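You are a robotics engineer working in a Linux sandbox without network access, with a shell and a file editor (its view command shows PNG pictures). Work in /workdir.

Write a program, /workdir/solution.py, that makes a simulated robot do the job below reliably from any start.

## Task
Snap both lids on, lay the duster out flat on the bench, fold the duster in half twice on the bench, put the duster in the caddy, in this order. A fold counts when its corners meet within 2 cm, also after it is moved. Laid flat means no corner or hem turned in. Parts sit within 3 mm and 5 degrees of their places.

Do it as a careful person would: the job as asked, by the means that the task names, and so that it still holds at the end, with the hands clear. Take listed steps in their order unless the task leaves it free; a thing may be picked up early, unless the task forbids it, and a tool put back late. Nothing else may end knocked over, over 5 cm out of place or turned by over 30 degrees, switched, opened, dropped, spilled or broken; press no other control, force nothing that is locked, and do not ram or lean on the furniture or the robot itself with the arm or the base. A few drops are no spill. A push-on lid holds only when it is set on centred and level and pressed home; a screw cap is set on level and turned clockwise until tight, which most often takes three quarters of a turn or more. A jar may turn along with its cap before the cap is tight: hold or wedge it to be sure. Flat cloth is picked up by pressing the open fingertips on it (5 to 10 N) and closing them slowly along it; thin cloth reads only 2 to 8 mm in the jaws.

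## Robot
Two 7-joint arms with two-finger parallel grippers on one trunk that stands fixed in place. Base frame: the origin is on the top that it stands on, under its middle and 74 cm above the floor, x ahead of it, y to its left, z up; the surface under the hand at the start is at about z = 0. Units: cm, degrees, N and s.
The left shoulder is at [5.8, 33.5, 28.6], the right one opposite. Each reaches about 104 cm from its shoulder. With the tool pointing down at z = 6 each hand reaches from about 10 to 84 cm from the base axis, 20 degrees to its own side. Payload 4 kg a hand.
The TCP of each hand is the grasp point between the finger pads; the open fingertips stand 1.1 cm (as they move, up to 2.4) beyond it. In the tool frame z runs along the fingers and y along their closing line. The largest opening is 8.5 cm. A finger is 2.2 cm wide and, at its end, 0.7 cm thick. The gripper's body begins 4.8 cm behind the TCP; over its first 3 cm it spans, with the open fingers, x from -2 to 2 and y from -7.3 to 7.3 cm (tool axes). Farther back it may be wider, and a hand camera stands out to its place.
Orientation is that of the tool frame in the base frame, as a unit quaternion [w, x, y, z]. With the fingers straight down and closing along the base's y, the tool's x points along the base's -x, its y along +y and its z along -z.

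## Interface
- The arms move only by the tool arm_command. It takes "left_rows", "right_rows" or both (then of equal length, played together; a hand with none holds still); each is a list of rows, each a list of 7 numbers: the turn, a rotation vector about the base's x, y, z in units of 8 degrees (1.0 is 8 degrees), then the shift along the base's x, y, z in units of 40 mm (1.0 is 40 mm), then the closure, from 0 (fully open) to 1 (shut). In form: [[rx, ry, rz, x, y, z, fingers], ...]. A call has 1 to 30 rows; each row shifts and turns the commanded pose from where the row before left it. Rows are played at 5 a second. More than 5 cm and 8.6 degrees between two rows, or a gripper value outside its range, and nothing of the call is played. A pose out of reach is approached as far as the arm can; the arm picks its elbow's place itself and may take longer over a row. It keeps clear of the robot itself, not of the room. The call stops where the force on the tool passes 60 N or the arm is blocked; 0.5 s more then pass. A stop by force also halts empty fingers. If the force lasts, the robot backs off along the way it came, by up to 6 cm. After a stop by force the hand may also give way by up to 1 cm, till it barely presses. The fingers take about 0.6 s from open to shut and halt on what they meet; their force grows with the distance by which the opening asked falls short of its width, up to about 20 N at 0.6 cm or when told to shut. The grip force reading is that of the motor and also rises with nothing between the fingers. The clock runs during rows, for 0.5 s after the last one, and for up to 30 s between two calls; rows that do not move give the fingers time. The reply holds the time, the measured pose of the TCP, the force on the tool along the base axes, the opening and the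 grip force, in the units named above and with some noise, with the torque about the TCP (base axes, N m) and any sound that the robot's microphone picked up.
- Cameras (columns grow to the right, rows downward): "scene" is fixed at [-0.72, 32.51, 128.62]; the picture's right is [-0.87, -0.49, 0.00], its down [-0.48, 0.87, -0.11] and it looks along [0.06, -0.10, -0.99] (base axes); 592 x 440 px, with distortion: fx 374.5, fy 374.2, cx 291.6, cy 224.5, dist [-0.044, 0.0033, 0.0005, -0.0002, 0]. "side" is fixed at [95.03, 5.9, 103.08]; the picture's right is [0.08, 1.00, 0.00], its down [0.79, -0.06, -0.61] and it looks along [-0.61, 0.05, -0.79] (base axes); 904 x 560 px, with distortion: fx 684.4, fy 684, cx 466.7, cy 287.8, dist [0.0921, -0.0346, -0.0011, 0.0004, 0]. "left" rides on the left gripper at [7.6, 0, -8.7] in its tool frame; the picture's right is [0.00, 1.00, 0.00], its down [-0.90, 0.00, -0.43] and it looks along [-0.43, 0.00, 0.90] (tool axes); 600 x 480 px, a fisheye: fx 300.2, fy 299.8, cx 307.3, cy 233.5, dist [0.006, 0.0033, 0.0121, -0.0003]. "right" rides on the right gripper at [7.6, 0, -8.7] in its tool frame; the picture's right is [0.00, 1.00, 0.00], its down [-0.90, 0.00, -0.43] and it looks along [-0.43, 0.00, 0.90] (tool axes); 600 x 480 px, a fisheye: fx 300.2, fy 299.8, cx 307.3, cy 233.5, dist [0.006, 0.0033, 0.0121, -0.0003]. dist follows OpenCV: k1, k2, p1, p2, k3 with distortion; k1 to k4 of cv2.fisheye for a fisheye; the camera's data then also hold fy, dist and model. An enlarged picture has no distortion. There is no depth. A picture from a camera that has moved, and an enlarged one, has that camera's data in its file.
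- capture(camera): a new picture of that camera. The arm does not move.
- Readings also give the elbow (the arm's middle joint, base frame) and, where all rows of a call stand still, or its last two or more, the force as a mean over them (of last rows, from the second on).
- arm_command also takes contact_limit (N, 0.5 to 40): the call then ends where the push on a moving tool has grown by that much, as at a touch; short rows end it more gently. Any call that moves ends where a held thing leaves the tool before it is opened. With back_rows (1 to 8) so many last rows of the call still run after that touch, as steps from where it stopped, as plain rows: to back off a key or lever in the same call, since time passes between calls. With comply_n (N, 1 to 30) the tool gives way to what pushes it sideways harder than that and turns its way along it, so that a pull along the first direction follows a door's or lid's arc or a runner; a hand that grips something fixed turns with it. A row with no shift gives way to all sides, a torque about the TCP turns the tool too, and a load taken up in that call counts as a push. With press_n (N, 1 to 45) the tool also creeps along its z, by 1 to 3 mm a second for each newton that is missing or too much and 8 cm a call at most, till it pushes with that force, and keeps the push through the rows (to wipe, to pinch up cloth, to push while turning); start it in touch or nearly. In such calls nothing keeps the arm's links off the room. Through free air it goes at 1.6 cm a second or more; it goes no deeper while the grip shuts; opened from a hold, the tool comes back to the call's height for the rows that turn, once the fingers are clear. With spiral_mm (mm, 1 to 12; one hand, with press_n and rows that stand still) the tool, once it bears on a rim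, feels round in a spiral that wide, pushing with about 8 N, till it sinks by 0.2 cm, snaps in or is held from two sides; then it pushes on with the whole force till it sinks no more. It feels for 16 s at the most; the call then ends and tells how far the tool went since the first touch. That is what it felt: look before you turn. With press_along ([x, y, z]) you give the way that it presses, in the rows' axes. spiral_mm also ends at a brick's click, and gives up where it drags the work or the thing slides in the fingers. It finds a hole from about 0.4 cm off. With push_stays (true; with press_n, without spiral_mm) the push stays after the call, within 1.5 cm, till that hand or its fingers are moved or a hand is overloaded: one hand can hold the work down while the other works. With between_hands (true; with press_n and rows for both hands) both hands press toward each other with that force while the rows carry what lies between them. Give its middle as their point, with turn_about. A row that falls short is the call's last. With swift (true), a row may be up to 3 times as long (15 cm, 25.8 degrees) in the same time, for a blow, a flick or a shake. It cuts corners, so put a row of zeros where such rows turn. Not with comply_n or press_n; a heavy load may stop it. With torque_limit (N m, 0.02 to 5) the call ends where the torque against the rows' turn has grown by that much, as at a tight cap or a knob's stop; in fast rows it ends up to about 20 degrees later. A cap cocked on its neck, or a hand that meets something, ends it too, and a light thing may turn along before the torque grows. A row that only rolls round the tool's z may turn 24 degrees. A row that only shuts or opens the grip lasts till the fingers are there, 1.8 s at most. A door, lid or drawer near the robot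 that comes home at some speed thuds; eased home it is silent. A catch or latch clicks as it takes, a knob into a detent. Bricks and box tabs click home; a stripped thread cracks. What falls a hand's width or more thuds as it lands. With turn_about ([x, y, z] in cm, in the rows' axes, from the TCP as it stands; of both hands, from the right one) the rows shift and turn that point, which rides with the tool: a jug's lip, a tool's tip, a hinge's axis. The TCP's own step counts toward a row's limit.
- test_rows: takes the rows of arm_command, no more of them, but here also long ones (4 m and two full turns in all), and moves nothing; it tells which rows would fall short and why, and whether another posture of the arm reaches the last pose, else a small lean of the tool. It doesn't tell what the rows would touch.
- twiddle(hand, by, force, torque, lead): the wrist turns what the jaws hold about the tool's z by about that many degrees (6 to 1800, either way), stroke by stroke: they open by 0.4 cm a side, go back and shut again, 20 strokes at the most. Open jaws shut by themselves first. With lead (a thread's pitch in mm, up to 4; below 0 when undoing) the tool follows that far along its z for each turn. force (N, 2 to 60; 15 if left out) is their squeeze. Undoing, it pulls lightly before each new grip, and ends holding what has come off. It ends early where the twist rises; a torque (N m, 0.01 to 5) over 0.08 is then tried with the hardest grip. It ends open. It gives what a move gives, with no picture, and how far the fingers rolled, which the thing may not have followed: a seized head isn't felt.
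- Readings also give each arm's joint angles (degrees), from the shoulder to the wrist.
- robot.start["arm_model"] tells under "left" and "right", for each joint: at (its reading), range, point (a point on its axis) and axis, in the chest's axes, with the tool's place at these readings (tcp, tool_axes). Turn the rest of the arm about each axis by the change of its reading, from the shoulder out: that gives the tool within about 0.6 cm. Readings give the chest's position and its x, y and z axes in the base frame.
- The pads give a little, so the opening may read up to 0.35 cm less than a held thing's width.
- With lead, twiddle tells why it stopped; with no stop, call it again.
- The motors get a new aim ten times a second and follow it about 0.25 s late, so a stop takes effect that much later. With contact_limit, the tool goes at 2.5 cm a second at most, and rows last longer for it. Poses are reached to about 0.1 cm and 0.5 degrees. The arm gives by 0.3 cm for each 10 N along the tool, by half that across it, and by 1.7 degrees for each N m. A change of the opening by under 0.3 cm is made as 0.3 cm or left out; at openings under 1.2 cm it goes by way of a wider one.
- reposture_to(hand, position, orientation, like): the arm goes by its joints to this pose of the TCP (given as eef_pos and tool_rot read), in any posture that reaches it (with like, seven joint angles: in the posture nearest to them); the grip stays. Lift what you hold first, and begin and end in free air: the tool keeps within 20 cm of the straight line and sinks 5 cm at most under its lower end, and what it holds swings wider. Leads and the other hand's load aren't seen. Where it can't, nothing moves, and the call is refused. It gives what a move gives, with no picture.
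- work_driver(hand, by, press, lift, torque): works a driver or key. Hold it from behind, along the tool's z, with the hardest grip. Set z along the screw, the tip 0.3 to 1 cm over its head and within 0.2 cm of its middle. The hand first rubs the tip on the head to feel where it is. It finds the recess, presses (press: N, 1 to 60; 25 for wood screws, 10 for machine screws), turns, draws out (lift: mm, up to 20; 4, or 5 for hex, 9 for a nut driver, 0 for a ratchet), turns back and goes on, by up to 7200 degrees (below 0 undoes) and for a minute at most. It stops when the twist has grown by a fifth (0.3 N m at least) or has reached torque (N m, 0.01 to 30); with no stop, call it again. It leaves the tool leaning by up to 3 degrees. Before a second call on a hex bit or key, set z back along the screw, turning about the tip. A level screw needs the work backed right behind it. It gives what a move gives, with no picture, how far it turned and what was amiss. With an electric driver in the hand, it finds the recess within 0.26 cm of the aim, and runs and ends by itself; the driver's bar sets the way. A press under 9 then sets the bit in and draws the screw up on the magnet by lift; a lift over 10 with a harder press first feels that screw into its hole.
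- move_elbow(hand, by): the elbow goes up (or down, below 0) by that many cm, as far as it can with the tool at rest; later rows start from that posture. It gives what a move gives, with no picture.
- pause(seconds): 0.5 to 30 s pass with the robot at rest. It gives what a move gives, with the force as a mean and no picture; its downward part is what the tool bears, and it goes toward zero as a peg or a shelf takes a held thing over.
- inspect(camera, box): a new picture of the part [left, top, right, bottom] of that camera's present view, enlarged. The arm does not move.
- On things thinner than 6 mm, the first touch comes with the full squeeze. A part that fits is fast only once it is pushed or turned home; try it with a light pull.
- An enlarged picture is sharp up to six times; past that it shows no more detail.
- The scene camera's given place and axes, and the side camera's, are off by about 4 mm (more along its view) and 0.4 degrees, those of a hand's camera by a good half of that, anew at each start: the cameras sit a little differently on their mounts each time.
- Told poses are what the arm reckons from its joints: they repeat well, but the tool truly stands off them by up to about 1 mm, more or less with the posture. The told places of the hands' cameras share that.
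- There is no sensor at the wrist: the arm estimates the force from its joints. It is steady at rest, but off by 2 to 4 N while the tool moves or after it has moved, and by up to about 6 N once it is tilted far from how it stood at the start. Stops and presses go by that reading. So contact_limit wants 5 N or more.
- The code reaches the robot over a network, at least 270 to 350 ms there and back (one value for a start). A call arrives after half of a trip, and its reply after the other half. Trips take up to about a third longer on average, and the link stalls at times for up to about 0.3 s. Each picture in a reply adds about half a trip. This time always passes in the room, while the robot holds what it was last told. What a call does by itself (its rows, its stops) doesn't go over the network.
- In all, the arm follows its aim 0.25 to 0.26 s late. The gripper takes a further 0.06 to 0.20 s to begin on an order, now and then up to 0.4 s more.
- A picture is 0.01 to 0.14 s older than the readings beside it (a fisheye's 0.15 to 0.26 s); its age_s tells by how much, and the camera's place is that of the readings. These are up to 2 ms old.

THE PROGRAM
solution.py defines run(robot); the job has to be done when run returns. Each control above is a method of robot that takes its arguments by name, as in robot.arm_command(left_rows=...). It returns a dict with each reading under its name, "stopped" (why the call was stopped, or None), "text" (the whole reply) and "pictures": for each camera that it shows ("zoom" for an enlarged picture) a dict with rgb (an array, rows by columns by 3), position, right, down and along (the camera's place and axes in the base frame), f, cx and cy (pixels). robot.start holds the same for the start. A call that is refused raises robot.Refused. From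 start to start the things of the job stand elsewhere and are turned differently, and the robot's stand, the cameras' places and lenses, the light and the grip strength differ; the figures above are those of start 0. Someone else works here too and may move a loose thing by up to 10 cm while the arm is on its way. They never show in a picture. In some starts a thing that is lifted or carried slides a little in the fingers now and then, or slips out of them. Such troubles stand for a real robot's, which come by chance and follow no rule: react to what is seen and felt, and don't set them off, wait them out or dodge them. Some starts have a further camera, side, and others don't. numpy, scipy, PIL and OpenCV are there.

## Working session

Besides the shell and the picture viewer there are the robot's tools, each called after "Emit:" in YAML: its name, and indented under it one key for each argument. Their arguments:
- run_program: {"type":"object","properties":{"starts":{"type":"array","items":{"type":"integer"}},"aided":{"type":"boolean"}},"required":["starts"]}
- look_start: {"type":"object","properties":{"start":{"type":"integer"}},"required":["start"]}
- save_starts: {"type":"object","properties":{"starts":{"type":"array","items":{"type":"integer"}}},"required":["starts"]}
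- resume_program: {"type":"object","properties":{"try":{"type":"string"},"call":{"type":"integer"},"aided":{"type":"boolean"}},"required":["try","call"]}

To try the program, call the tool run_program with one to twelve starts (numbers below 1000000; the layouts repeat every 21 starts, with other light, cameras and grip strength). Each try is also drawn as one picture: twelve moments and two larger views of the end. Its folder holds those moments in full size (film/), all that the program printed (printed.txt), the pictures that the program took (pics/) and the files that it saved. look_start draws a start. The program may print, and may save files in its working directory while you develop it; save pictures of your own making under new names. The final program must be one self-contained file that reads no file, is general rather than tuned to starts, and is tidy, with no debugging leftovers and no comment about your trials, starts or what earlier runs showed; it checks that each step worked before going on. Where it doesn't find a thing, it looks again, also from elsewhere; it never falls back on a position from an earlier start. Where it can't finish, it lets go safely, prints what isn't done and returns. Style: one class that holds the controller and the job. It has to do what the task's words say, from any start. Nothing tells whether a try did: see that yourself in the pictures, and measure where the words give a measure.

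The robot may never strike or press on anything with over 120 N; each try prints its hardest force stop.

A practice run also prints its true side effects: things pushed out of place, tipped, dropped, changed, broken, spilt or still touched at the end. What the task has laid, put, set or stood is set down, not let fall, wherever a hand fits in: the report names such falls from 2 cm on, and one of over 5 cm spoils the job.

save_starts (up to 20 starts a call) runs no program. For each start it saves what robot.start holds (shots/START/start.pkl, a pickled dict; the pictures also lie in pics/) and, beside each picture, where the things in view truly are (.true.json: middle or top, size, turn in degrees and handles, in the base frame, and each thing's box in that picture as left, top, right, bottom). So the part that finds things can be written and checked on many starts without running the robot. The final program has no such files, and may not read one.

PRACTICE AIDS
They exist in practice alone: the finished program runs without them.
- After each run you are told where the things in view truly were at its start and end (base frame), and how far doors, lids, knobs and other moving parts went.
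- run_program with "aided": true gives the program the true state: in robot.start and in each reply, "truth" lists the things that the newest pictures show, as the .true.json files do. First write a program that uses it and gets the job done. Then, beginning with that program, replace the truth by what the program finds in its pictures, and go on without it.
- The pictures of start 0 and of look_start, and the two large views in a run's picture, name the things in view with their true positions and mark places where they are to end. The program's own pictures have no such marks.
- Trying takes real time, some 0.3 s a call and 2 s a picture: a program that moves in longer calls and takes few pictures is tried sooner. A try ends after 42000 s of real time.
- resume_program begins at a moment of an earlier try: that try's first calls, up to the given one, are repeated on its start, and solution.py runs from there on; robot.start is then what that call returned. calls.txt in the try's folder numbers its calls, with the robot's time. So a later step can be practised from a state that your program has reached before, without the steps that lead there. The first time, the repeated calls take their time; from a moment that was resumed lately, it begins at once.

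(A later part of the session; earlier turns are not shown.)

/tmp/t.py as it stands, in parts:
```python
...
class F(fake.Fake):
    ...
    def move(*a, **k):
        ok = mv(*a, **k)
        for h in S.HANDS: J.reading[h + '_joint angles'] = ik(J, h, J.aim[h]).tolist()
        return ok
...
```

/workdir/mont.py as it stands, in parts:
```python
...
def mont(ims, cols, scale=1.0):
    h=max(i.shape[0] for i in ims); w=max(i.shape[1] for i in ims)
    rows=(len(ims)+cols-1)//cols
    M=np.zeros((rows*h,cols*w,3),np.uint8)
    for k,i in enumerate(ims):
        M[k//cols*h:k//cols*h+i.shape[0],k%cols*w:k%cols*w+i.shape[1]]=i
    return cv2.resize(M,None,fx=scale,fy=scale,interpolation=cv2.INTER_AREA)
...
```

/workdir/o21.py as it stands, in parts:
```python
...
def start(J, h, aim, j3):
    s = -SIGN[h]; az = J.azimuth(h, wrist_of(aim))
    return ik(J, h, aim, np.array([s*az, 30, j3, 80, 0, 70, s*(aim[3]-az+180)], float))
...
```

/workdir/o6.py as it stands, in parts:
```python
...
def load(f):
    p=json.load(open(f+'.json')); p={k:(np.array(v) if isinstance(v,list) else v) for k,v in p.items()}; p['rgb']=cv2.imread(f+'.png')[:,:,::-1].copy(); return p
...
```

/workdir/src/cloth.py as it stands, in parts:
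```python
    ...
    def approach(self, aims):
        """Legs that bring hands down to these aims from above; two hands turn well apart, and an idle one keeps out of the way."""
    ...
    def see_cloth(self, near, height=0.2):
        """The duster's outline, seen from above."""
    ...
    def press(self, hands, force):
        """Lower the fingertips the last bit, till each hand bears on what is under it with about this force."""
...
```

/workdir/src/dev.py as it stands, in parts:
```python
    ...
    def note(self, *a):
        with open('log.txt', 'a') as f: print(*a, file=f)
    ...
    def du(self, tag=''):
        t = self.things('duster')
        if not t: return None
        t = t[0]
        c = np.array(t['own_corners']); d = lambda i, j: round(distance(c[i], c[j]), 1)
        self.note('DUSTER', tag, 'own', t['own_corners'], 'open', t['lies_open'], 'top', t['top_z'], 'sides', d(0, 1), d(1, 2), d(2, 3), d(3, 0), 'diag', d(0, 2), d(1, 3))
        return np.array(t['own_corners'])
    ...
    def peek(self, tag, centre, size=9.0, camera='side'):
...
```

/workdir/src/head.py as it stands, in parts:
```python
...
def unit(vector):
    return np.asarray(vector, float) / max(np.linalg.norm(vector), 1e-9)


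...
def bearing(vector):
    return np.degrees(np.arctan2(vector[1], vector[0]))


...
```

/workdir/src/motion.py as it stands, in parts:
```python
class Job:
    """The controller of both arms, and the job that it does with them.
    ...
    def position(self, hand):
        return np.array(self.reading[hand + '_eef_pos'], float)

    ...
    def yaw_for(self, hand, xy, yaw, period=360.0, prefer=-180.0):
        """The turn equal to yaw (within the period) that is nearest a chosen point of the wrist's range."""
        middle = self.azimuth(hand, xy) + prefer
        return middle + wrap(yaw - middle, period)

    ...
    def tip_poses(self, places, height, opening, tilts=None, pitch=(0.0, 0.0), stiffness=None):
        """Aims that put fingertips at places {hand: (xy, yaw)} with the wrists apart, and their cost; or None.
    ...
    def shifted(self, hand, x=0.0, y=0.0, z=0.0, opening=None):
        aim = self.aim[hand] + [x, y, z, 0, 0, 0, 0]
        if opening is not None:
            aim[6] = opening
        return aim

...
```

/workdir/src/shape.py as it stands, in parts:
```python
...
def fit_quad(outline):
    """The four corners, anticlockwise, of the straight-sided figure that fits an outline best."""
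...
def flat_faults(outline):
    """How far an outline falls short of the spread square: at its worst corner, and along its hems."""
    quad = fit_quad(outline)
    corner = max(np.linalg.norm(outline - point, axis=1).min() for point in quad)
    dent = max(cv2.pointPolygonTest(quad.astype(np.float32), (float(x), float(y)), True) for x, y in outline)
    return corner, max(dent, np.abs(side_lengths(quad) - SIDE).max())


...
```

```bash
cd /workdir; cp -r src src_072; cat > src/y11.py <<'EOF'

    var = dict(tries=40, corner=1.0, hem=1.1, lead=2.0, pat=0.15, miss=0.0, tab2=1.0, rounds=3, slack=1.2, lids_only=False)
    def setup(self): pass
    def wipe(self, outline, height, start, end, hold=False):
        quad = fit_quad(outline)
        corner = max(quad, key=lambda point: np.linalg.norm(outline - point, axis=1).min())
        outward = unit(corner - quad.mean(axis=0))
        hand = 'left' if corner[1] > quad[:, 1].mean() else 'right'
        yaw = self.yaw_for(hand, corner, bearing(outward) + 90, 180)
        legs = [self.tip_poses({hand: (corner + along * outward, yaw)}, height, 0.0, stiffness=30.0) for along in np.linspace(start, end, 5)]
        self.move(*self.approach(legs[0]))
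        for k, leg in enumerate(legs):
            self.move(leg, step=0.5); self.du(f'w{k}'); self.peek(f'w{k}', [*corner, 0.5], 5.0)
        self.move({hand: self.shifted(hand, z=4.0)}, step=1.0); self.du('up'); self.peek('up', [*corner, 0.5], 5.0)
    def test(self):
        self.truth = self.robot.start['truth']; self.front_edge = 56.56; self.caddy = np.array([29.4, -17.1, -92.]); self.wall = -45.4
        self.mount = {'left': np.array([-0.04,  0.08, -0.16]), 'right': np.array([0.16, 0.1 , 0.13])}
        outline = self.see_cloth(np.array([38., 16.])); self.du('before'); self.note('SHAPE', flat_faults(outline))
        self.peek('before', [53, 2, 0.5], 5.0); self.peek('before', [53, 2, 0.5], 5.0, 'left')
        self.wipe(outline, 0.3, -5.5, 0.5)
        outline = self.see_cloth(np.array([38., 16.])); self.du('after'); self.note('SHAPE', flat_faults(outline))
        self.peek('after', [53, 2, 0.5], 5.0)

def run(robot):
    Job(robot).test()
EOF
./mk.sh cloth.py lids.py edge.py top.py y11.py; ls runs/072_start47/pics | grep -c side; ls shots/5/pics
```

```text
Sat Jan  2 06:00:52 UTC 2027
2
000_left.json
000_left.png
000_left.true.json
000_right.json
000_right.png
000_right.true.json
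000_scene.json
000_scene.png
000_scene.true.json
000_side.json
000_side.png
000_side.true.json
```

Emit:
resume_program:
  try: "072_start47"
  call: 366
  aided: true

```text
start 47: the program ran to its end; ended at 1047 s after 23 calls; force stops 0; side effects: none; picture: runs/073_start47/film.png
truly, at the start (base frame, cm): pot lid middle [40.8, -6.9, 3.0], turned -92.0 degrees; pot lid middle [40.0, -28.1, 3.0], turned -92.0 degrees; duster middle [26.1, 10.9, 2.1], its own corners [[32.4, 15.0, 0.1], [37.2, 9.7, 1.8], [18.9, 11.1, 2.9], [18.5, 18.5, 0.1]], 20% lying open; bench top [16.5, 35.0, 0.0], turned -90.0 degrees; caddy top [25.8, -17.0, 0.6], turned 88.0 degrees; yellow plug middle [35.8, 75.5, 2.1], turned 90.0 degrees; yellow lead middle [45.3, 79.3, 1.7]; yellow plug middle [35.8, 83.0, 2.1], turned 90.0 degrees; caddy middle [29.4, -17.1, 2.3], turned -92.0 degrees; red plug middle [35.8, 87.5, 2.1], turned 90.0 degrees; red lead middle [45.3, 91.2, 1.7]; red plug middle [35.8, 95.0, 2.1], turned 90.0 degrees; listening rig middle [35.6, 94.5, 7.7], turned 90.0 degrees
truly, at the end (base frame, cm): pot lid middle [40.5, -13.9, 4.7], turned -90.0 degrees; pot lid middle [40.3, -21.1, 4.7], turned -90.0 degrees; duster middle [38.4, 16.3, 0.2], its own corners [[53.7, 32.7, 0.1], [53.4, 1.6, 1.6], [23.0, 0.0, 0.2], [22.4, 30.9, 0.8]], 99% lying open; bench top [16.5, 35.0, 0.0], turned -90.0 degrees; caddy top [25.8, -17.0, 0.6], turned 88.0 degrees; caddy middle [29.4, -17.1, 2.3], turned -92.0 degrees
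```

```bash
cd /workdir; grep -E "^(DUSTER|SHAPE)" runs/073_start47/log.txt | cut -c1-200; ls runs/073_start47; cat mont.py
```

```text
DUSTER before own [[53.7, 32.7, 0.1], [52.7, 2.6, 0.9], [23.0, 0.0, 0.2], [22.4, 30.9, 0.8]] open 0.99 top 1.0 sides 30.1 29.8 30.9 31.4 diag 44.9 41.5
SHAPE (np.float64(1.3822874112173824), 0.9527551724464141)
DUSTER w0 own [[53.7, 32.7, 0.1], [52.7, 2.6, 0.9], [23.0, 0.0, 0.2], [22.4, 30.9, 0.8]] open 0.99 top 1.0 sides 30.1 29.8 30.9 31.4 diag 44.9 41.5
DUSTER w1 own [[53.7, 32.7, 0.1], [52.6, 2.6, 0.9], [23.0, 0.0, 0.2], [22.4, 30.9, 0.8]] open 0.99 top 1.1 sides 30.1 29.7 30.9 31.4 diag 44.9 41.4
DUSTER w2 own [[53.7, 32.7, 0.1], [53.7, 1.9, 1.1], [23.0, 0.0, 0.2], [22.4, 30.9, 0.8]] open 0.99 top 1.1 sides 30.8 30.8 30.9 31.4 diag 44.9 42.7
DUSTER w3 own [[53.7, 32.7, 0.1], [54.5, 1.1, 0.1], [23.0, 0.0, 0.2], [22.4, 30.9, 0.8]] open 0.99 top 0.8 sides 31.6 31.5 30.9 31.4 diag 44.9 43.8
DUSTER w4 own [[53.7, 32.7, 0.1], [54.2, 1.2, 0.9], [23.0, 0.0, 0.2], [22.4, 30.9, 0.8]] open 0.99 top 0.9 sides 31.5 31.2 30.9 31.4 diag 44.9 43.5
DUSTER up own [[53.7, 32.7, 0.1], [53.4, 1.6, 1.6], [23.0, 0.0, 0.2], [22.4, 30.9, 0.8]] open 0.99 top 1.6 sides 31.1 30.5 30.9 31.4 diag 44.9 42.7
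DUSTER after own [[53.7, 32.7, 0.1], [53.4, 1.6, 1.6], [23.0, 0.0, 0.2], [22.4, 30.9, 0.8]] open 0.99 top 1.6 sides 31.1 30.5 30.9 31.4 diag 44.9 42.7
SHAPE (np.float64(0.9655955116600439), 0.7052159508830587)
calls.txt
film
film.png
log.txt
p01_before.png
p02_before.png
p03_w0.png
p04_w1.png
p05_w2.png
p06_w3.png
p07_w4.png
p08_up.png
p09_after.png
pics
printed.txt
solution.py
import pickle, sys, numpy as np, cv2
def mont(ims, cols, scale=1.0):
    h=max(i.shape[0] for i in ims); w=max(i.shape[1] for i in ims)
    rows=(len(ims)+cols-1)//cols
    M=np.zeros((rows*h,cols*w,3),np.uint8)
    for k,i in enumerate(ims):
        M[k//cols*h:k//cols*h+i.shape[0],k%cols*w:k%cols*w+i.shape[1]]=i
    return cv2.resize(M,None,fx=scale,fy=scale,interpolation=cv2.INTER_AREA)
if __name__=='__main__':
    cam=sys.argv[1]; a,b=int(sys.argv[2]),int(sys.argv[3]); 
    ims=[]
    for s in range(a,b):
        d=pickle.load(open(f'shots/{s}/start.pkl','rb'))
        if cam not in d['pictures']: continue
        im=d['pictures'][cam]['rgb'][:,:,::-1].copy()
        cv2.putText(im,str(s),(10,30),0,1,(0,255,0),2)
        ims.append(im)
    cv2.imwrite('v/m_%s.png'%cam,mont(ims,int(sys.argv[4]),float(sys.argv[5])))
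```

```bash
cd /workdir; cat > pm.py <<'EOF'
import sys, glob, cv2
from mont import mont
F = sorted(glob.glob(f'runs/{sys.argv[1]}/p*.png')); I = []
for f in F:
    im = cv2.imread(f); cv2.putText(im, f.split('/')[-1][:-4], (10, 30), 0, 0.9, (255, 0, 0), 2); I.append(im)
cv2.imwrite('v/p.png', mont(I, int(sys.argv[2]), float(sys.argv[3])))
EOF
python3 pm.py 073_start47 3 0.9
```

```text
(no output)
```

View /workdir/v/p.png

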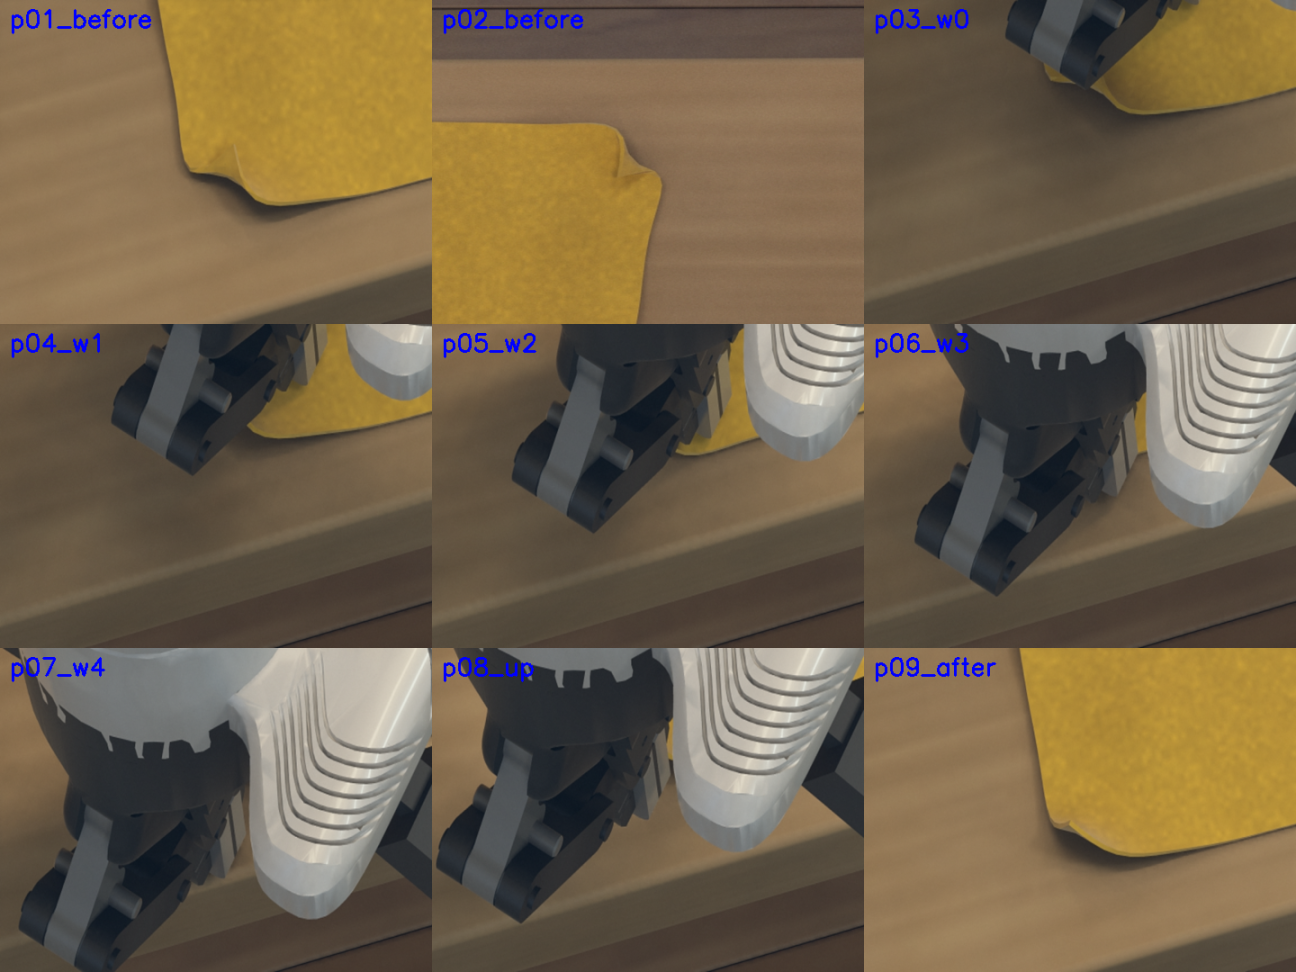

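```bash
cd /workdir; python3 - <<'EOF'
s = open('src/y11.py').read()
a = s.index('    def wipe('); b = s.index('    def test(')
s = s[:a] + '''    def wipe(self, corner, outward, height, start, end, force=0, wait=0):
        hand = 'right'
        yaw = self.yaw_for(hand, corner, bearing(outward) + 90, 180)
        legs = [self.tip_poses({hand: (corner + along * outward, yaw)}, height, 0.0, stiffness=30.0) for along in np.linspace(start, end, 3)]
        self.move(legs[0]) if self.position(hand)[2] < 10 else self.move(*self.approach(legs[0]))
        self.move(*legs, step=0.5); self.du('wiped')
        if force:
            self.press([hand], force); self.reading = self.robot.pause(seconds=wait); self.du(f'pressed {force} {wait}')
        self.move({hand: self.shifted(hand, z=4.0)}, {'rows': 5}, step=1.0); self.du('up')
        self.move({hand: self.shifted(hand, *((start - end) * outward))})
''' + s[b:]
s = s.replace('''        self.peek('before', [53, 2, 0.5], 5.0); self.peek('before', [53, 2, 0.5], 5.0, 'left')
        self.wipe(outline, 0.3, -5.5, 0.5)
''', '''        quad = fit_quad(outline)
        corner = max(quad, key=lambda point: np.linalg.norm(outline - point, axis=1).min())
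        outward = unit(corner - quad.mean(axis=0))
        self.wipe(corner, outward, 0.3, -5.5, -1.3)
        self.wipe(corner, outward, 0.3, -5.5, -1.3)
        self.wipe(corner, outward, 0.3, -5.5, -1.3, 8, 1)
        self.wipe(corner, outward, 0.3, -5.5, -1.3, 8, 10)
        self.wipe(corner, outward, 0.3, -5.5, -1.3, 25, 10)
''')
open('src/y11.py', 'w').write(s)
EOF
./mk.sh cloth.py lids.py edge.py top.py y11.py
```

```text
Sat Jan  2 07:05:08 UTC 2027
```

Emit:
resume_program:
  try: "072_start47"
  call: 366
  aided: true

```text
start 47: the program ran to its end; ended at 1106 s after 37 calls; force stops 0; side effects: none; picture: runs/074_start47/film.png
truly, at the start (base frame, cm): pot lid middle [40.8, -6.9, 3.0], turned -92.0 degrees; pot lid middle [40.0, -28.1, 3.0], turned -92.0 degrees; duster middle [26.1, 10.9, 2.1], its own corners [[32.4, 15.0, 0.1], [37.2, 9.7, 1.8], [18.9, 11.1, 2.9], [18.5, 18.5, 0.1]], 20% lying open; bench top [16.5, 35.0, 0.0], turned -90.0 degrees; caddy top [25.8, -17.0, 0.6], turned 88.0 degrees; yellow plug middle [35.8, 75.5, 2.1], turned 90.0 degrees; yellow lead middle [45.3, 79.3, 1.7]; yellow plug middle [35.8, 83.0, 2.1], turned 90.0 degrees; caddy middle [29.4, -17.1, 2.3], turned -92.0 degrees; red plug middle [35.8, 87.5, 2.1], turned 90.0 degrees; red lead middle [45.3, 91.2, 1.7]; red plug middle [35.8, 95.0, 2.1], turned 90.0 degrees; listening rig middle [35.6, 94.5, 7.7], turned 90.0 degrees
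truly, at the end (base frame, cm): pot lid middle [40.5, -13.9, 4.7], turned -90.0 degrees; pot lid middle [40.3, -21.1, 4.7], turned -90.0 degrees; duster middle [39.3, 15.5, 0.1], its own corners [[54.8, 31.7, 0.1], [53.5, 1.3, 1.0], [23.7, -0.7, 0.1], [23.5, 30.4, 0.8]], 100% lying open; bench top [16.5, 35.0, 0.0], turned -90.0 degrees; caddy top [25.8, -17.0, 0.6], turned 88.0 degrees; caddy middle [29.4, -17.1, 2.3], turned -92.0 degrees
```

```bash
cd /workdir; grep -E "^(DUSTER|SHAPE)" runs/074_start47/log.txt | cut -c1-200
```

```text
DUSTER before own [[53.7, 32.7, 0.1], [52.7, 2.6, 0.9], [23.0, 0.0, 0.2], [22.4, 30.9, 0.8]] open 0.99 top 1.0 sides 30.1 29.8 30.9 31.4 diag 44.9 41.5
SHAPE (np.float64(1.3566629524439897), 0.9659102499399342)
DUSTER wiped own [[54.6, 31.8, 0.1], [54.3, 1.1, 1.0], [23.5, -0.6, 0.1], [23.4, 30.4, 0.8]] open 1.0 top 1.0 sides 30.7 30.9 31.0 31.2 diag 44.9 42.6
DUSTER up own [[54.6, 31.8, 0.1], [53.5, 1.4, 1.0], [23.6, -0.6, 0.1], [23.4, 30.4, 0.8]] open 1.0 top 1.0 sides 30.4 30.0 31.0 31.2 diag 44.8 41.8
DUSTER wiped own [[54.7, 31.7, 0.1], [54.0, 1.1, 1.1], [23.6, -0.6, 0.1], [23.5, 30.4, 0.8]] open 1.0 top 1.1 sides 30.6 30.5 31.0 31.2 diag 44.8 42.3
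DUSTER up own [[54.7, 31.7, 0.1], [53.6, 1.3, 1.0], [23.6, -0.6, 0.1], [23.5, 30.4, 0.8]] open 1.0 top 1.0 sides 30.4 30.1 31.0 31.2 diag 44.8 41.9
DUSTER wiped own [[54.7, 31.7, 0.1], [54.0, 1.1, 1.1], [23.6, -0.6, 0.1], [23.5, 30.4, 0.8]] open 1.0 top 1.1 sides 30.6 30.5 31.0 31.2 diag 44.8 42.3
DUSTER pressed 8 1 own [[54.7, 31.7, 0.1], [54.0, 1.3, 0.9], [23.6, -0.6, 0.1], [23.5, 30.4, 0.8]] open 1.0 top 0.9 sides 30.4 30.5 31.0 31.2 diag 44.8 42.2
DUSTER up own [[54.7, 31.7, 0.1], [53.6, 1.3, 1.0], [23.6, -0.6, 0.1], [23.5, 30.4, 0.8]] open 1.0 top 1.0 sides 30.4 30.1 31.0 31.2 diag 44.8 41.9
DUSTER wiped own [[54.8, 31.7, 0.1], [54.0, 1.1, 1.2], [23.6, -0.6, 0.1], [23.5, 30.4, 0.8]] open 1.0 top 1.2 sides 30.6 30.5 31.0 31.3 diag 44.9 42.3
DUSTER pressed 8 10 own [[54.8, 31.7, 0.1], [54.0, 1.2, 1.0], [23.6, -0.6, 0.1], [23.5, 30.4, 0.8]] open 1.0 top 1.0 sides 30.5 30.5 31.0 31.3 diag 44.9 42.2
DUSTER up own [[54.8, 31.7, 0.1], [53.6, 1.3, 1.0], [23.6, -0.6, 0.1], [23.5, 30.4, 0.8]] open 1.0 top 1.0 sides 30.4 30.1 31.0 31.3 diag 44.9 41.9
DUSTER wiped own [[54.8, 31.7, 0.1], [54.0, 1.2, 1.1], [23.6, -0.6, 0.1], [23.5, 30.4, 0.8]] open 1.0 top 1.1 sides 30.5 30.5 31.0 31.3 diag 44.9 42.2
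DUSTER pressed 25 10 own [[54.8, 31.7, 0.1], [54.1, 1.4, 0.9], [23.7, -0.7, 0.1], [23.5, 30.4, 0.8]] open 1.0 top 0.9 sides 30.3 30.5 31.1 31.3 diag 44.9 42.2
DUSTER up own [[54.8, 31.7, 0.1], [53.5, 1.3, 1.0], [23.7, -0.7, 0.1], [23.5, 30.4, 0.8]] open 1.0 top 1.0 sides 30.4 29.9 31.1 31.3 diag 44.9 41.8
DUSTER after own [[54.8, 31.7, 0.1], [53.5, 1.3, 1.0], [23.7, -0.7, 0.1], [23.5, 30.4, 0.8]] open 1.0 top 1.0 sides 30.4 29.9 31.1 31.3 diag 44.9 41.8
SHAPE (np.float64(1.3342353765389983), 0.9195729644567843)
```

```bash
cd /workdir; python3 - <<'EOF'
s = open('src/y11.py').read()
a = s.index('        self.wipe(corner, outward, 0.3, -5.5, -1.3)'); b = s.index("        outline = self.see_cloth(np.array([38., 16.])); self.du('after')")
s = s[:a] + '''        spot = corner - 23 * outward
        aims = self.tip_poses({'left': (spot, self.yaw_for('left', spot, bearing(outward), 180)), 'right': (corner - 5.5 * outward, self.yaw_for('right', corner, bearing(outward) + 90, 180))}, 0.7, 0.0, stiffness=30.0)
        self.move(*self.approach(aims)); self.press(['left'], 8.0); self.du('held')
        self.wipe(corner, outward, 0.3, -5.5, -0.8)
        self.wipe(corner, outward, 0.3, -5.5, -0.8)
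        self.wipe(corner, outward, 0.3, -5.5, -0.8, 8, 1)
        self.wipe(corner, outward, 0.3, -5.5, -0.8, 8, 10)
        self.wipe(corner, outward, 0.15, -5.5, 1.0)
        self.wipe(corner, outward, 0.3, -5.5, -0.8, 25, 10)
''' + s[b:]
open('src/y11.py', 'w').write(s)
EOF
./mk.sh cloth.py lids.py edge.py top.py y11.py
```

```text
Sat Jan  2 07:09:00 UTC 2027
```

Emit:
resume_program:
  try: "072_start47"
  call: 366
  aided: true

```text
start 47: the program ran to its end; ended at 1120 s after 47 calls; force stops 0; side effects: none; picture: runs/075_start47/film.png
truly, at the start (base frame, cm): pot lid middle [40.8, -6.9, 3.0], turned -92.0 degrees; pot lid middle [40.0, -28.1, 3.0], turned -92.0 degrees; duster middle [26.1, 10.9, 2.1], its own corners [[32.4, 15.0, 0.1], [37.2, 9.7, 1.8], [18.9, 11.1, 2.9], [18.5, 18.5, 0.1]], 20% lying open; bench top [16.5, 35.0, 0.0], turned -90.0 degrees; caddy top [25.8, -17.0, 0.6], turned 88.0 degrees; yellow plug middle [35.8, 75.5, 2.1], turned 90.0 degrees; yellow lead middle [45.3, 79.3, 1.7]; yellow plug middle [35.8, 83.0, 2.1], turned 90.0 degrees; caddy middle [29.4, -17.1, 2.3], turned -92.0 degrees; red plug middle [35.8, 87.5, 2.1], turned 90.0 degrees; red lead middle [45.3, 91.2, 1.7]; red plug middle [35.8, 95.0, 2.1], turned 90.0 degrees; listening rig middle [35.6, 94.5, 7.7], turned 90.0 degrees
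truly, at the end (base frame, cm): pot lid middle [40.5, -13.9, 4.7], turned -90.0 degrees; pot lid middle [40.3, -21.1, 4.7], turned -90.0 degrees; duster middle [38.5, 21.8, 3.4], its own corners [[41.7, 30.9, 0.7], [48.3, 17.1, 1.5], [36.8, 12.9, 0.1], [30.2, 26.5, 0.8]], 23% lying open; bench top [16.5, 35.0, 0.0], turned -90.0 degrees; caddy top [25.8, -17.0, 0.6], turned 88.0 degrees; caddy middle [29.4, -17.1, 2.3], turned -92.0 degrees
```

```bash
cd /workdir; grep -E "^(DUSTER|SHAPE)" runs/075_start47/log.txt | cut -c1-200
```

```text
DUSTER before own [[53.7, 32.7, 0.1], [52.7, 2.6, 0.9], [23.0, 0.0, 0.2], [22.4, 30.9, 0.8]] open 0.99 top 1.0 sides 30.1 29.8 30.9 31.4 diag 44.9 41.5
SHAPE (np.float64(1.3425032038152933), 0.9211515225025948)
DUSTER held own [[53.7, 32.7, 0.1], [52.7, 2.6, 0.9], [23.0, 0.0, 0.2], [22.4, 30.9, 0.8]] open 0.99 top 1.0 sides 30.1 29.8 30.9 31.4 diag 44.9 41.5
DUSTER wiped own [[53.7, 32.7, 0.1], [54.5, 1.1, 0.2], [23.0, 0.0, 0.2], [22.4, 30.9, 0.8]] open 0.99 top 0.8 sides 31.6 31.5 30.9 31.4 diag 44.9 43.8
DUSTER up own [[53.7, 32.7, 0.1], [53.5, 1.7, 1.6], [23.0, 0.0, 0.2], [22.4, 30.9, 0.8]] open 0.99 top 1.6 sides 31.0 30.6 30.9 31.4 diag 44.9 42.7
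DUSTER wiped own [[53.8, 32.5, 0.1], [54.6, 0.8, 0.1], [23.0, 0.0, 0.2], [22.5, 30.9, 0.8]] open 1.0 top 0.8 sides 31.7 31.6 30.9 31.3 diag 44.8 44.0
DUSTER up own [[53.8, 32.5, 0.1], [53.6, 1.4, 1.6], [23.0, 0.0, 0.2], [22.5, 30.9, 0.8]] open 1.0 top 1.6 sides 31.1 30.7 30.9 31.3 diag 44.8 42.9
DUSTER wiped own [[53.9, 32.5, 0.1], [54.6, 0.8, 0.1], [23.0, 0.0, 0.2], [22.6, 31.0, 0.8]] open 1.0 top 0.8 sides 31.7 31.6 31.0 31.3 diag 44.8 44.0
DUSTER pressed 8 1 own [[53.9, 32.5, 0.1], [54.7, 0.8, 0.1], [23.0, 0.0, 0.2], [22.6, 31.0, 0.8]] open 1.0 top 0.8 sides 31.7 31.7 31.0 31.3 diag 44.8 44.1
DUSTER up own [[53.9, 32.5, 0.1], [53.6, 1.3, 1.6], [23.0, 0.0, 0.2], [22.6, 31.0, 0.8]] open 1.0 top 1.6 sides 31.2 30.7 31.0 31.3 diag 44.8 42.9
DUSTER wiped own [[53.9, 32.5, 0.1], [54.6, 0.8, 0.1], [23.0, 0.0, 0.2], [22.6, 31.0, 0.8]] open 1.0 top 0.8 sides 31.7 31.6 31.0 31.3 diag 44.8 44.0
DUSTER pressed 8 10 own [[53.9, 32.5, 0.1], [54.7, 0.9, 0.0], [23.0, 0.0, 0.2], [22.6, 31.0, 0.8]] open 1.0 top 0.8 sides 31.6 31.7 31.0 31.3 diag 44.8 44.0
DUSTER up own [[53.9, 32.5, 0.1], [53.6, 1.3, 1.6], [23.0, 0.0, 0.2], [22.6, 31.0, 0.8]] open 1.0 top 1.6 sides 31.2 30.7 31.0 31.3 diag 44.8 42.9
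DUSTER wiped own [[55.7, 27.9, 0.1], [55.1, -0.8, 2.4], [27.1, -1.7, 0.2], [24.5, 29.4, 0.8]] open 0.9 top 2.4 sides 28.8 28.1 31.2 31.2 diag 41.2 43.0
DUSTER up own [[56.1, 27.0, 0.1], [54.4, -0.8, 5.0], [27.5, -1.9, 0.2], [24.8, 29.3, 0.8]] open 0.88 top 5.0 sides 28.3 27.3 31.3 31.4 diag 40.7 42.4
DUSTER wiped own [[56.1, 27.1, 0.1], [56.1, 1.8, 1.2], [27.3, -1.9, 0.1], [24.8, 29.3, 0.8]] open 0.86 top 3.7 sides 25.3 29.1 31.3 31.4 diag 40.9 41.7
DUSTER pressed 25 10 own [[56.1, 27.1, 0.1], [56.4, 2.2, 1.0], [27.3, -1.9, 0.1], [24.8, 29.3, 0.8]] open 0.87 top 3.7 sides 24.9 29.4 31.3 31.4 diag 40.9 41.6
DUSTER up own [[56.1, 27.1, 0.1], [55.4, 2.2, 1.7], [27.3, -1.9, 0.1], [24.8, 29.3, 0.8]] open 0.86 top 3.7 sides 25.0 28.4 31.3 31.4 diag 40.9 40.9
DUSTER after own [[41.7, 30.9, 0.7], [48.3, 17.1, 1.5], [36.8, 12.9, 0.1], [30.2, 26.5, 0.8]] open 0.23 top 11.6 sides 15.3 12.3 15.1 12.3 diag 18.7 20.4
SHAPE (np.float64(9.14570141355546), np.float64(22.100372323537332))
```

```bash
cd /workdir; grep -h -B2 -A1 "leant" runs/072_start44/log.txt runs/072_start47/log.txt runs/069_start26/log.txt | cut -c1-420 | head -40; grep -c leant runs/07[0-2]*/log.txt runs/069*/log.txt | grep -v ":0"
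```

```text
  . t=337.7 (626s) L [58.0, 29.6, 15.2] y-90 l0 F[1, -1, -1] w0.2 g14.8 R [57.9, 2.4, 15.2] y-270 l0 F[-1, 0, 0] w0.2 g21.1 
  . t=342.1 (642s) L [28.7, 29.3, 4.0] y-90 l12 F[2, 0, -1] w0.2 g14.7 R [28.2, 2.5, 4.0] y-270 l15 F[0, -2, -1] w0.2 g21.0 
  . t=345.4 (652s) L [25.6, 29.0, 3.0] y-90 l18 F[2, 0, 1] w0.2 g14.3 R [24.7, 2.4, 2.9] y-270 l26 F[-1, -1, 1] w0.2 g20.8 the right forearm leant on something, up to 7 N
DUSTER held own [[54.4, 33.2, 0.1], [25.6, 31.0, 3.1], [24.9, 0.7, 2.5], [55.1, 1.9, 0.1]] open 0.97 top 3.1 sides 29.0 30.3 30.3 31.3 diag 44.0 41.5
  . t=350.9 (662s) L [22.1, 29.5, 3.1] y-90 l21 F[3, -1, 4] w4.52 g0.2 R [21.7, 2.5, 2.6] y-270 l6 F[-2, -1, 5] w4.49 g0.7 the right forearm leant on something, up to 4 N
NOTE pat [4, 5] [[21.0, -2.0], [6.0, 0.0]]
--
  . t=1481.4 (2905s) L [58.1, 29.2, 15.2] y-90 l0 F[-1, -2, -1] w0.2 g29.0 R [58.0, 2.2, 15.2] y-270 l0 F[1, -1, 2] w0.2 g17.1 
  . t=1485.9 (2916s) L [28.9, 28.8, 3.9] y-90 l12 F[0, -1, -2] w0.2 g28.7 R [28.2, 2.2, 3.9] y-270 l15 F[0, 0, 4] w0.2 g16.9 
  . t=1489.0 (2923s) L [25.8, 28.7, 3.0] y-90 l16 F[1, 0, 3] w0.2 g28.2 R [24.9, 2.2, 3.0] y-270 l23 F[0, 0, 8] w0.2 g28.8 the right forearm leant on something, up to 16 N
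DUSTER held own [[54.4, 32.4, 0.1], [53.5, 2.0, 0.9], [25.0, 0.3, 2.6], [25.8, 30.8, 3.0]] open 0.97 top 3.0 sides 30.4 28.6 30.5 28.8 diag 43.6 40.0
--
  . t=503.2 (958s) L [57.9, 29.2, 15.1] y-90 l0 F[-1, 2, 3] w0.19 g25.1 R [57.9, 2.2, 15.3] y-270 l0 F[-1, 1, -2] w0.16 g23.6 
  . t=507.7 (975s) L [28.5, 28.9, 3.9] y-90 l10 F[2, 1, 5] w0.19 g24.7 R [28.2, 2.1, 3.9] y-270 l15 F[0, 0, -2] w0.16 g23.2 
  . t=510.8 (986s) L [25.6, 29.1, 2.9] y-90 l9 F[3, -1, 6] w0.19 g25.0 R [24.8, 2.2, 2.9] y-270 l20 F[1, 0, -2] w0.16 g23.5 the right forearm leant on something, up to 4 N
DUSTER held own [[53.0, 34.5, 0.1], [55.5, 2.9, 0.2], [25.1, 0.8, 2.3], [25.4, 30.3, 0.5]] open 0.96 top 2.3 sides 31.7 30.5 29.6 27.9 diag 43.8 40.7
runs/070_start0/log.txt:2
runs/070_start2/log.txt:4
runs/070_start21/log.txt:2
runs/070_start23/log.txt:6
runs/070_start29/log.txt:3
runs/071_start2/log.txt:2
runs/071_start8/log.txt:2
runs/072_start44/log.txt:2
runs/072_start47/log.txt:1
runs/069_start21/log.txt:2
runs/069_start26/log.txt:1
```

```bash
cd /workdir; cat fake.py | head -60; grep -h "leant" runs/070*/log.txt runs/071*/log.txt runs/069_start21/log.txt | cut -c1-260
```

```text
"""Kinematic stand-in used to catch slips of the pen before a real run."""
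import pickle, sys, os, glob, numpy as np, importlib.util
from scipy.spatial.transform import Rotation as R
class Fake:
    class Refused(Exception): pass
    def __init__(s, start, pkls):
        s.start = pickle.load(open(f'/workdir/shots/{start}/start.pkl','rb')); s.r = dict(s.start); s.pk = pkls; s.k = 0
        s.r['clock']=0
        import json; t=json.load(open(f'/workdir/shots/{start}/pics/000_scene.true.json')); s.start['truth']=t if isinstance(t,list) else t['things']
    def arm_command(s, left_rows=None, right_rows=None, **o):
        r = s.r = dict(s.r); r['stopped']=None; r['text']=''
        for h, rows in (('left',left_rows),('right',right_rows)):
            if not rows: continue
            assert 0<len(rows)<=30
            w,x,y,z=r[h+'_tool_rot']; q=R.from_quat([x,y,z,w]); p=np.array(r[h+'_eef_pos'],float)
            for row in rows:
                assert np.linalg.norm(row[:3])*8<=8.6 and np.linalg.norm(row[3:6])*4<=5.0 and 0<=row[6]<=1,row
                q=R.from_rotvec(np.array(row[:3])*8,degrees=True)*q; p=p+4*np.array(row[3:6])
            x,y,z,w=q.as_quat(); r[h+'_tool_rot']=[w,x,y,z]; r[h+'_eef_pos']=p.tolist()
            wd=r[h+'_gripper_width']=round(max(0.5,(1-rows[-1][6])*8.53),2); r[h+'_grip_force']=20
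            r[h+'_contact_force']=[0,0,max(0,32*(np.sqrt(5.715**2-(wd/2-.6)**2)-3.305+0.12-p[2]))]
        r['clock']=round(r['clock']+0.85+0.2*len(left_rows or right_rows),1)
        return r
    def test_rows(s, **k): return {'text':'every row is in reach'}
    def reposture_to(s, **k): return s.r
    def capture(s, camera):
        if camera=='side': return {'pictures':{'side':s.start['pictures']['side']}}
        d=pickle.load(open(s.pk[min(s.k,len(s.pk)-1)],'rb')); s.k+=1
        return {'pictures':{camera:d['pic']},'truth':d['truth']}
    def inspect(s, camera, box): return {'pictures':{'zoom':s.start['pictures']['scene']}}
if __name__=='__main__':
    pk=[os.path.abspath(p) for p in sys.argv[2:]]
    d='/tmp/fk/'+os.environ.get('N','000')+'_start'+sys.argv[1]; os.makedirs(d,exist_ok=True); os.chdir(d); [os.remove(f) for f in glob.glob('*')]
    sp=importlib.util.spec_from_file_location('sol','/workdir/solution.py'); m=importlib.util.module_from_spec(sp); sp.loader.exec_module(m)
    m.run(Fake(int(sys.argv[1]),pk))
  . t=192.3 (144s) L [42.4, -19.2, 4.4] y-152 l16 F[1, -1, 0] w1.48 g0.1 R [30.9, -25.5, 4.2] y-152 l23 F[0, 0, 0] w1.48 g0.1 the right upper arm leant on something, up to 22 N | stops so far: 3 | stopped in row 3 (right hand): the arm was blocked; the command
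  . t=193.5 (145s) L [42.6, -19.5, 6.4] y-154 l24 F[3, -2, 5] w2.99 g0.3 R [30.6, -25.0, 5.6] y-152 l11 F[0, -1, -1] w2.99 g0.0 the right upper arm leant on something, up to 38 N | hardest press of base, trunk or arm so far: 31 N | stops so far: 4 | stopped in
  . t=42.7 (23s) L [21.4, -7.9, 24.4] y-266 l21 F[-2, -1, -1] w0.0 g33.0 R [20.7, -20.3, 24.2] y-266 l21 F[2, 4, 4] w0.0 g32.4 the right upper arm leant on something, up to 135 N | hardest press of base, trunk or arm so far: 131 N | stops so far: 1 | stopped i
  . t=43.8 (24s) L [21.6, -7.9, 24.4] y-264 l5 F[-1, 0, 0] w0.0 g32.9 R [20.9, -20.3, 24.5] y-266 l5 F[-2, 0, 0] w0.0 g32.9 the right upper arm leant on something, up to 26 N | hardest press of base, trunk or arm so far: 131 N | stops so far: 1
  . t=50.0 (29s) L [40.1, 45.0, 26.0] y-264 l0 F[-1, 0, -1] w8.51 g0.0 R [38.1, -20.9, 26.2] y-266 l0 F[-1, -2, 0] w8.47 g0.0 the right upper arm leant on something, up to 6 N | hardest press of base, trunk or arm so far: 131 N | stops so far: 1
  . t=183.3 (139s) L [19.3, -9.9, 12.4] y-184 l6 F[0, 0, 1] w0.0 g32.4 R [31.2, -12.1, 12.5] y-184 l37 F[-1, 0, 1] w0.0 g31.8 the right upper arm leant on something, up to 60 N | hardest press of base, trunk or arm so far: 131 N | stops so far: 3, the hardest 
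  . t=236.2 (174s) L [41.3, -18.0, 4.0] y-152 l23 F[1, -1, 0] w2.99 g0.0 R [30.2, -23.8, 4.7] y-152 l17 F[0, 0, 0] w2.99 g0.1 the right upper arm leant on something, up to 205 N | hardest press of base, trunk or arm so far: 202 N | stops so far: 3 | stopped in
  . t=237.5 (175s) L [41.4, -18.2, 5.2] y-154 l23 F[1, -1, 1] w2.99 g0.0 R [30.1, -23.8, 5.5] y-149 l10 F[1, 2, 0] w2.99 g0.1 the right upper arm leant on something, up to 27 N | hardest press of base, trunk or arm so far: 202 N | stops so far: 4 | stopped in 
  . t=42.5 (21s) L [26.6, -4.4, 24.6] y-267 l21 F[-1, -2, 1] w0.0 g16.4 R [26.0, -16.6, 24.5] y-267 l21 F[0, -1, 2] w0.0 g18.6 the right upper arm leant on something, up to 17 N | stops so far: 1 | stopped in row 5 (right hand): the arm was blocked (upper arm 
  . t=44.4 (22s) L [26.6, -4.4, 24.7] y-267 l21 F[-1, -2, 1] w0.0 g16.7 R [26.0, -16.6, 24.6] y-267 l22 F[0, -1, 2] w0.0 g19.3 the right upper arm leant on something, up to 14 N | stops so far: 1
  . t=47.2 (24s) L [40.1, 14.9, 24.1] y-267 l0 F[-1, -2, 0] w0.0 g16.8 the right upper arm leant on something, up to 16 N | stops so far: 1
  . t=49.7 (26s) L [40.0, 45.0, 26.0] y-267 l0 F[0, -2, 1] w8.53 g0.0 R [38.0, -20.9, 26.0] y-267 l0 F[-1, -1, 2] w8.53 g0.0 the right upper arm leant on something, up to 19 N | stops so far: 1
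  . t=104.6 (67s) L [18.3, -13.0, 9.8] y-176 l6 F[-1, -1, 0] w0.0 g19.9 R [30.4, -13.1, 10.5] y-176 l37 F[-1, 2, 2] w0.0 g19.8 the right upper arm leant on something, up to 70 N | hardest press of base, trunk or arm so far: 70 N | stops so far: 3, the hardest 
  . t=106.2 (68s) L [18.3, -13.0, 22.0] y-176 l4 F[-2, -2, 0] w0.0 g19.5 R [30.5, -13.1, 22.0] y-173 l35 F[-1, 2, 1] w0.0 g19.3 the right upper arm leant on something, up to 13 N | hardest press of base, trunk or arm so far: 70 N | stops so far: 3, the hardest
  . t=46.9 (29s) L [28.8, -29.3, 23.5] y-222 l10 F[2, 0, -2] w0.0 g0.2 R [35.6, -36.9, 25.9] y-222 l29 F[-1, 1, 1] w0.0 g16.4 the right upper arm leant on something, up to 106 N | hardest press of base, trunk or arm so far: 85 N | stops so far: 1, the hardest 
  . t=47.9 (30s) L [29.1, -29.2, 23.9] y-213 l8 F[0, 0, -2] w0.0 g0.1 R [34.6, -37.7, 25.1] y-216 l7 F[-2, 0, 1] w0.0 g16.7 OFF1.5 the right upper arm leant on something, up to 61 N | hardest press of base, trunk or arm so far: 85 N | stops so far: 1, the hard
  . t=51.9 (33s) L [40.0, 15.0, 24.0] y-214 l0 F[0, 1, 0] w0.0 g0.1 the right upper arm leant on something, up to 10 N | hardest press of base, trunk or arm so far: 85 N | stops so far: 1, the hardest at 70 N
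  . t=68.5 (40s) L [12.9, -12.0, 25.0] y-106 l14 F[-1, 1, -1] w0.0 g30.8 R [14.3, -24.5, 24.7] y-86 l19 F[-1, 0, -1] w0.0 g33.0 the right upper arm leant on something, up to 56 N | hardest press of base, trunk or arm so far: 56 N
  . t=71.4 (43s) L [13.7, -11.7, 15.6] y-105 l21 F[-1, 0, 2] w0.0 g30.5 R [15.7, -24.3, 15.6] y-86 l24 F[-1, -2, 2] w0.0 g32.9 the right upper arm leant on something, up to 56 N | hardest press of base, trunk or arm so far: 56 N
  . t=32.5 (20s) L [32.3, -23.2, 5.6] y-83 l19 F[0, 0, 1] w0.0 g25.5 R [38.7, -33.6, 5.7] y-238 l10 F[0, 3, -1] w0.0 g26.2 the right upper arm leant on something, up to 61 N | hardest press of base, trunk or arm so far: 41 N | stops so far: 1 | stopped in row 
  . t=35.2 (21s) L [27.0, -26.8, 10.6] y-83 l6 F[-2, -1, -1] w3.04 g0.1 R [33.5, -37.2, 10.8] y-238 l8 F[0, 2, -1] w3.04 g0.0 the right upper arm leant on something, up to 11 N | hardest press of base, trunk or arm so far: 41 N | stops so far: 1
  . t=1507.0 (3550s) L [35.0, -13.2, 24.7] y-243 l15 F[1, -1, 1] w0.47 g5.6 R [37.5, -25.2, 24.4] y-243 l22 F[0, 4, -2] w0.44 g15.1 the right upper arm leant on something, up to 50 N | hardest press of base, trunk or arm so far: 42 N | stops so far: 2, the har
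  . t=1510.9 (3569s) L [37.1, 19.1, 4.0] y-253 l21 F[1, 0, 5] w0.47 g6.5 R [39.2, 7.0, 4.2] y-253 l20 F[-1, 3, 2] w0.44 g14.9 the right upper arm leant on something, up to 9 N | hardest press of base, trunk or arm so far: 42 N | stops so far: 2, the hardest at
```

View /workdir/start0/pics/000_side.png

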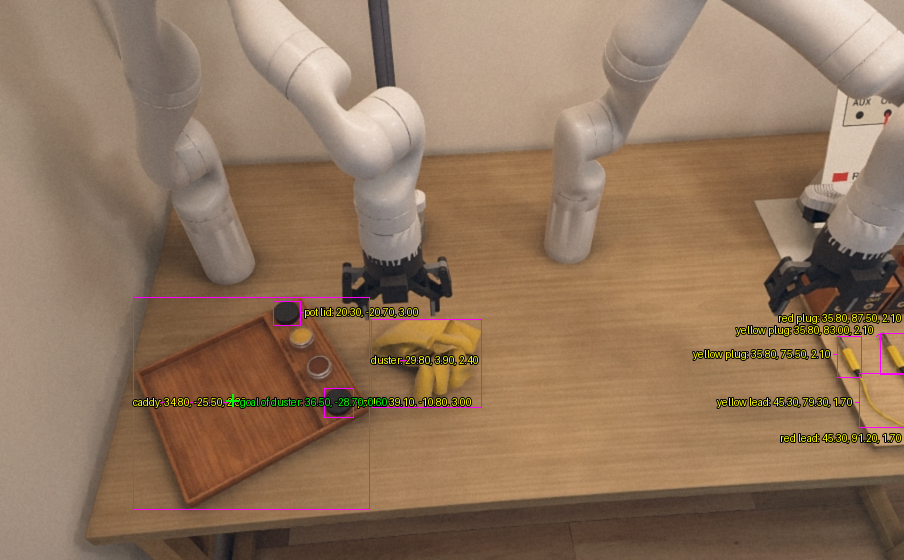

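```bash
cd /workdir; python3 - <<'EOF'
import pickle, cv2, numpy as np
from mont import mont
I=[]
for s in (2,5,23,26):
    d=pickle.load(open(f'shots/{s}/start.pkl','rb'))
    for c in ('scene','side'):
        if c in d['pictures']:
            I.append(cv2.resize(d['pictures'][c]['rgb'][:,:,::-1],None,fx=440/d['pictures'][c]['rgb'].shape[0],fy=440/d['pictures'][c]['rgb'].shape[0])); print(s,c,np.round(d['pictures'][c]['position'],1))
cv2.imwrite('v/p.png',mont(I,2,1.0))
EOF
```

```text
2 scene [ -9.7  15.  118.7]
2 side [102.7 -37.3 108.4]
5 scene [  9.   47.9 153.4]
5 side [87.4 12.8 93.9]
23 scene [ -7.6  43.1 116.6]
23 side [ 99.8  20.4 127.3]
26 scene [-10.5  36.9 117.9]
26 side [ 86.  -30.1  75.9]
```

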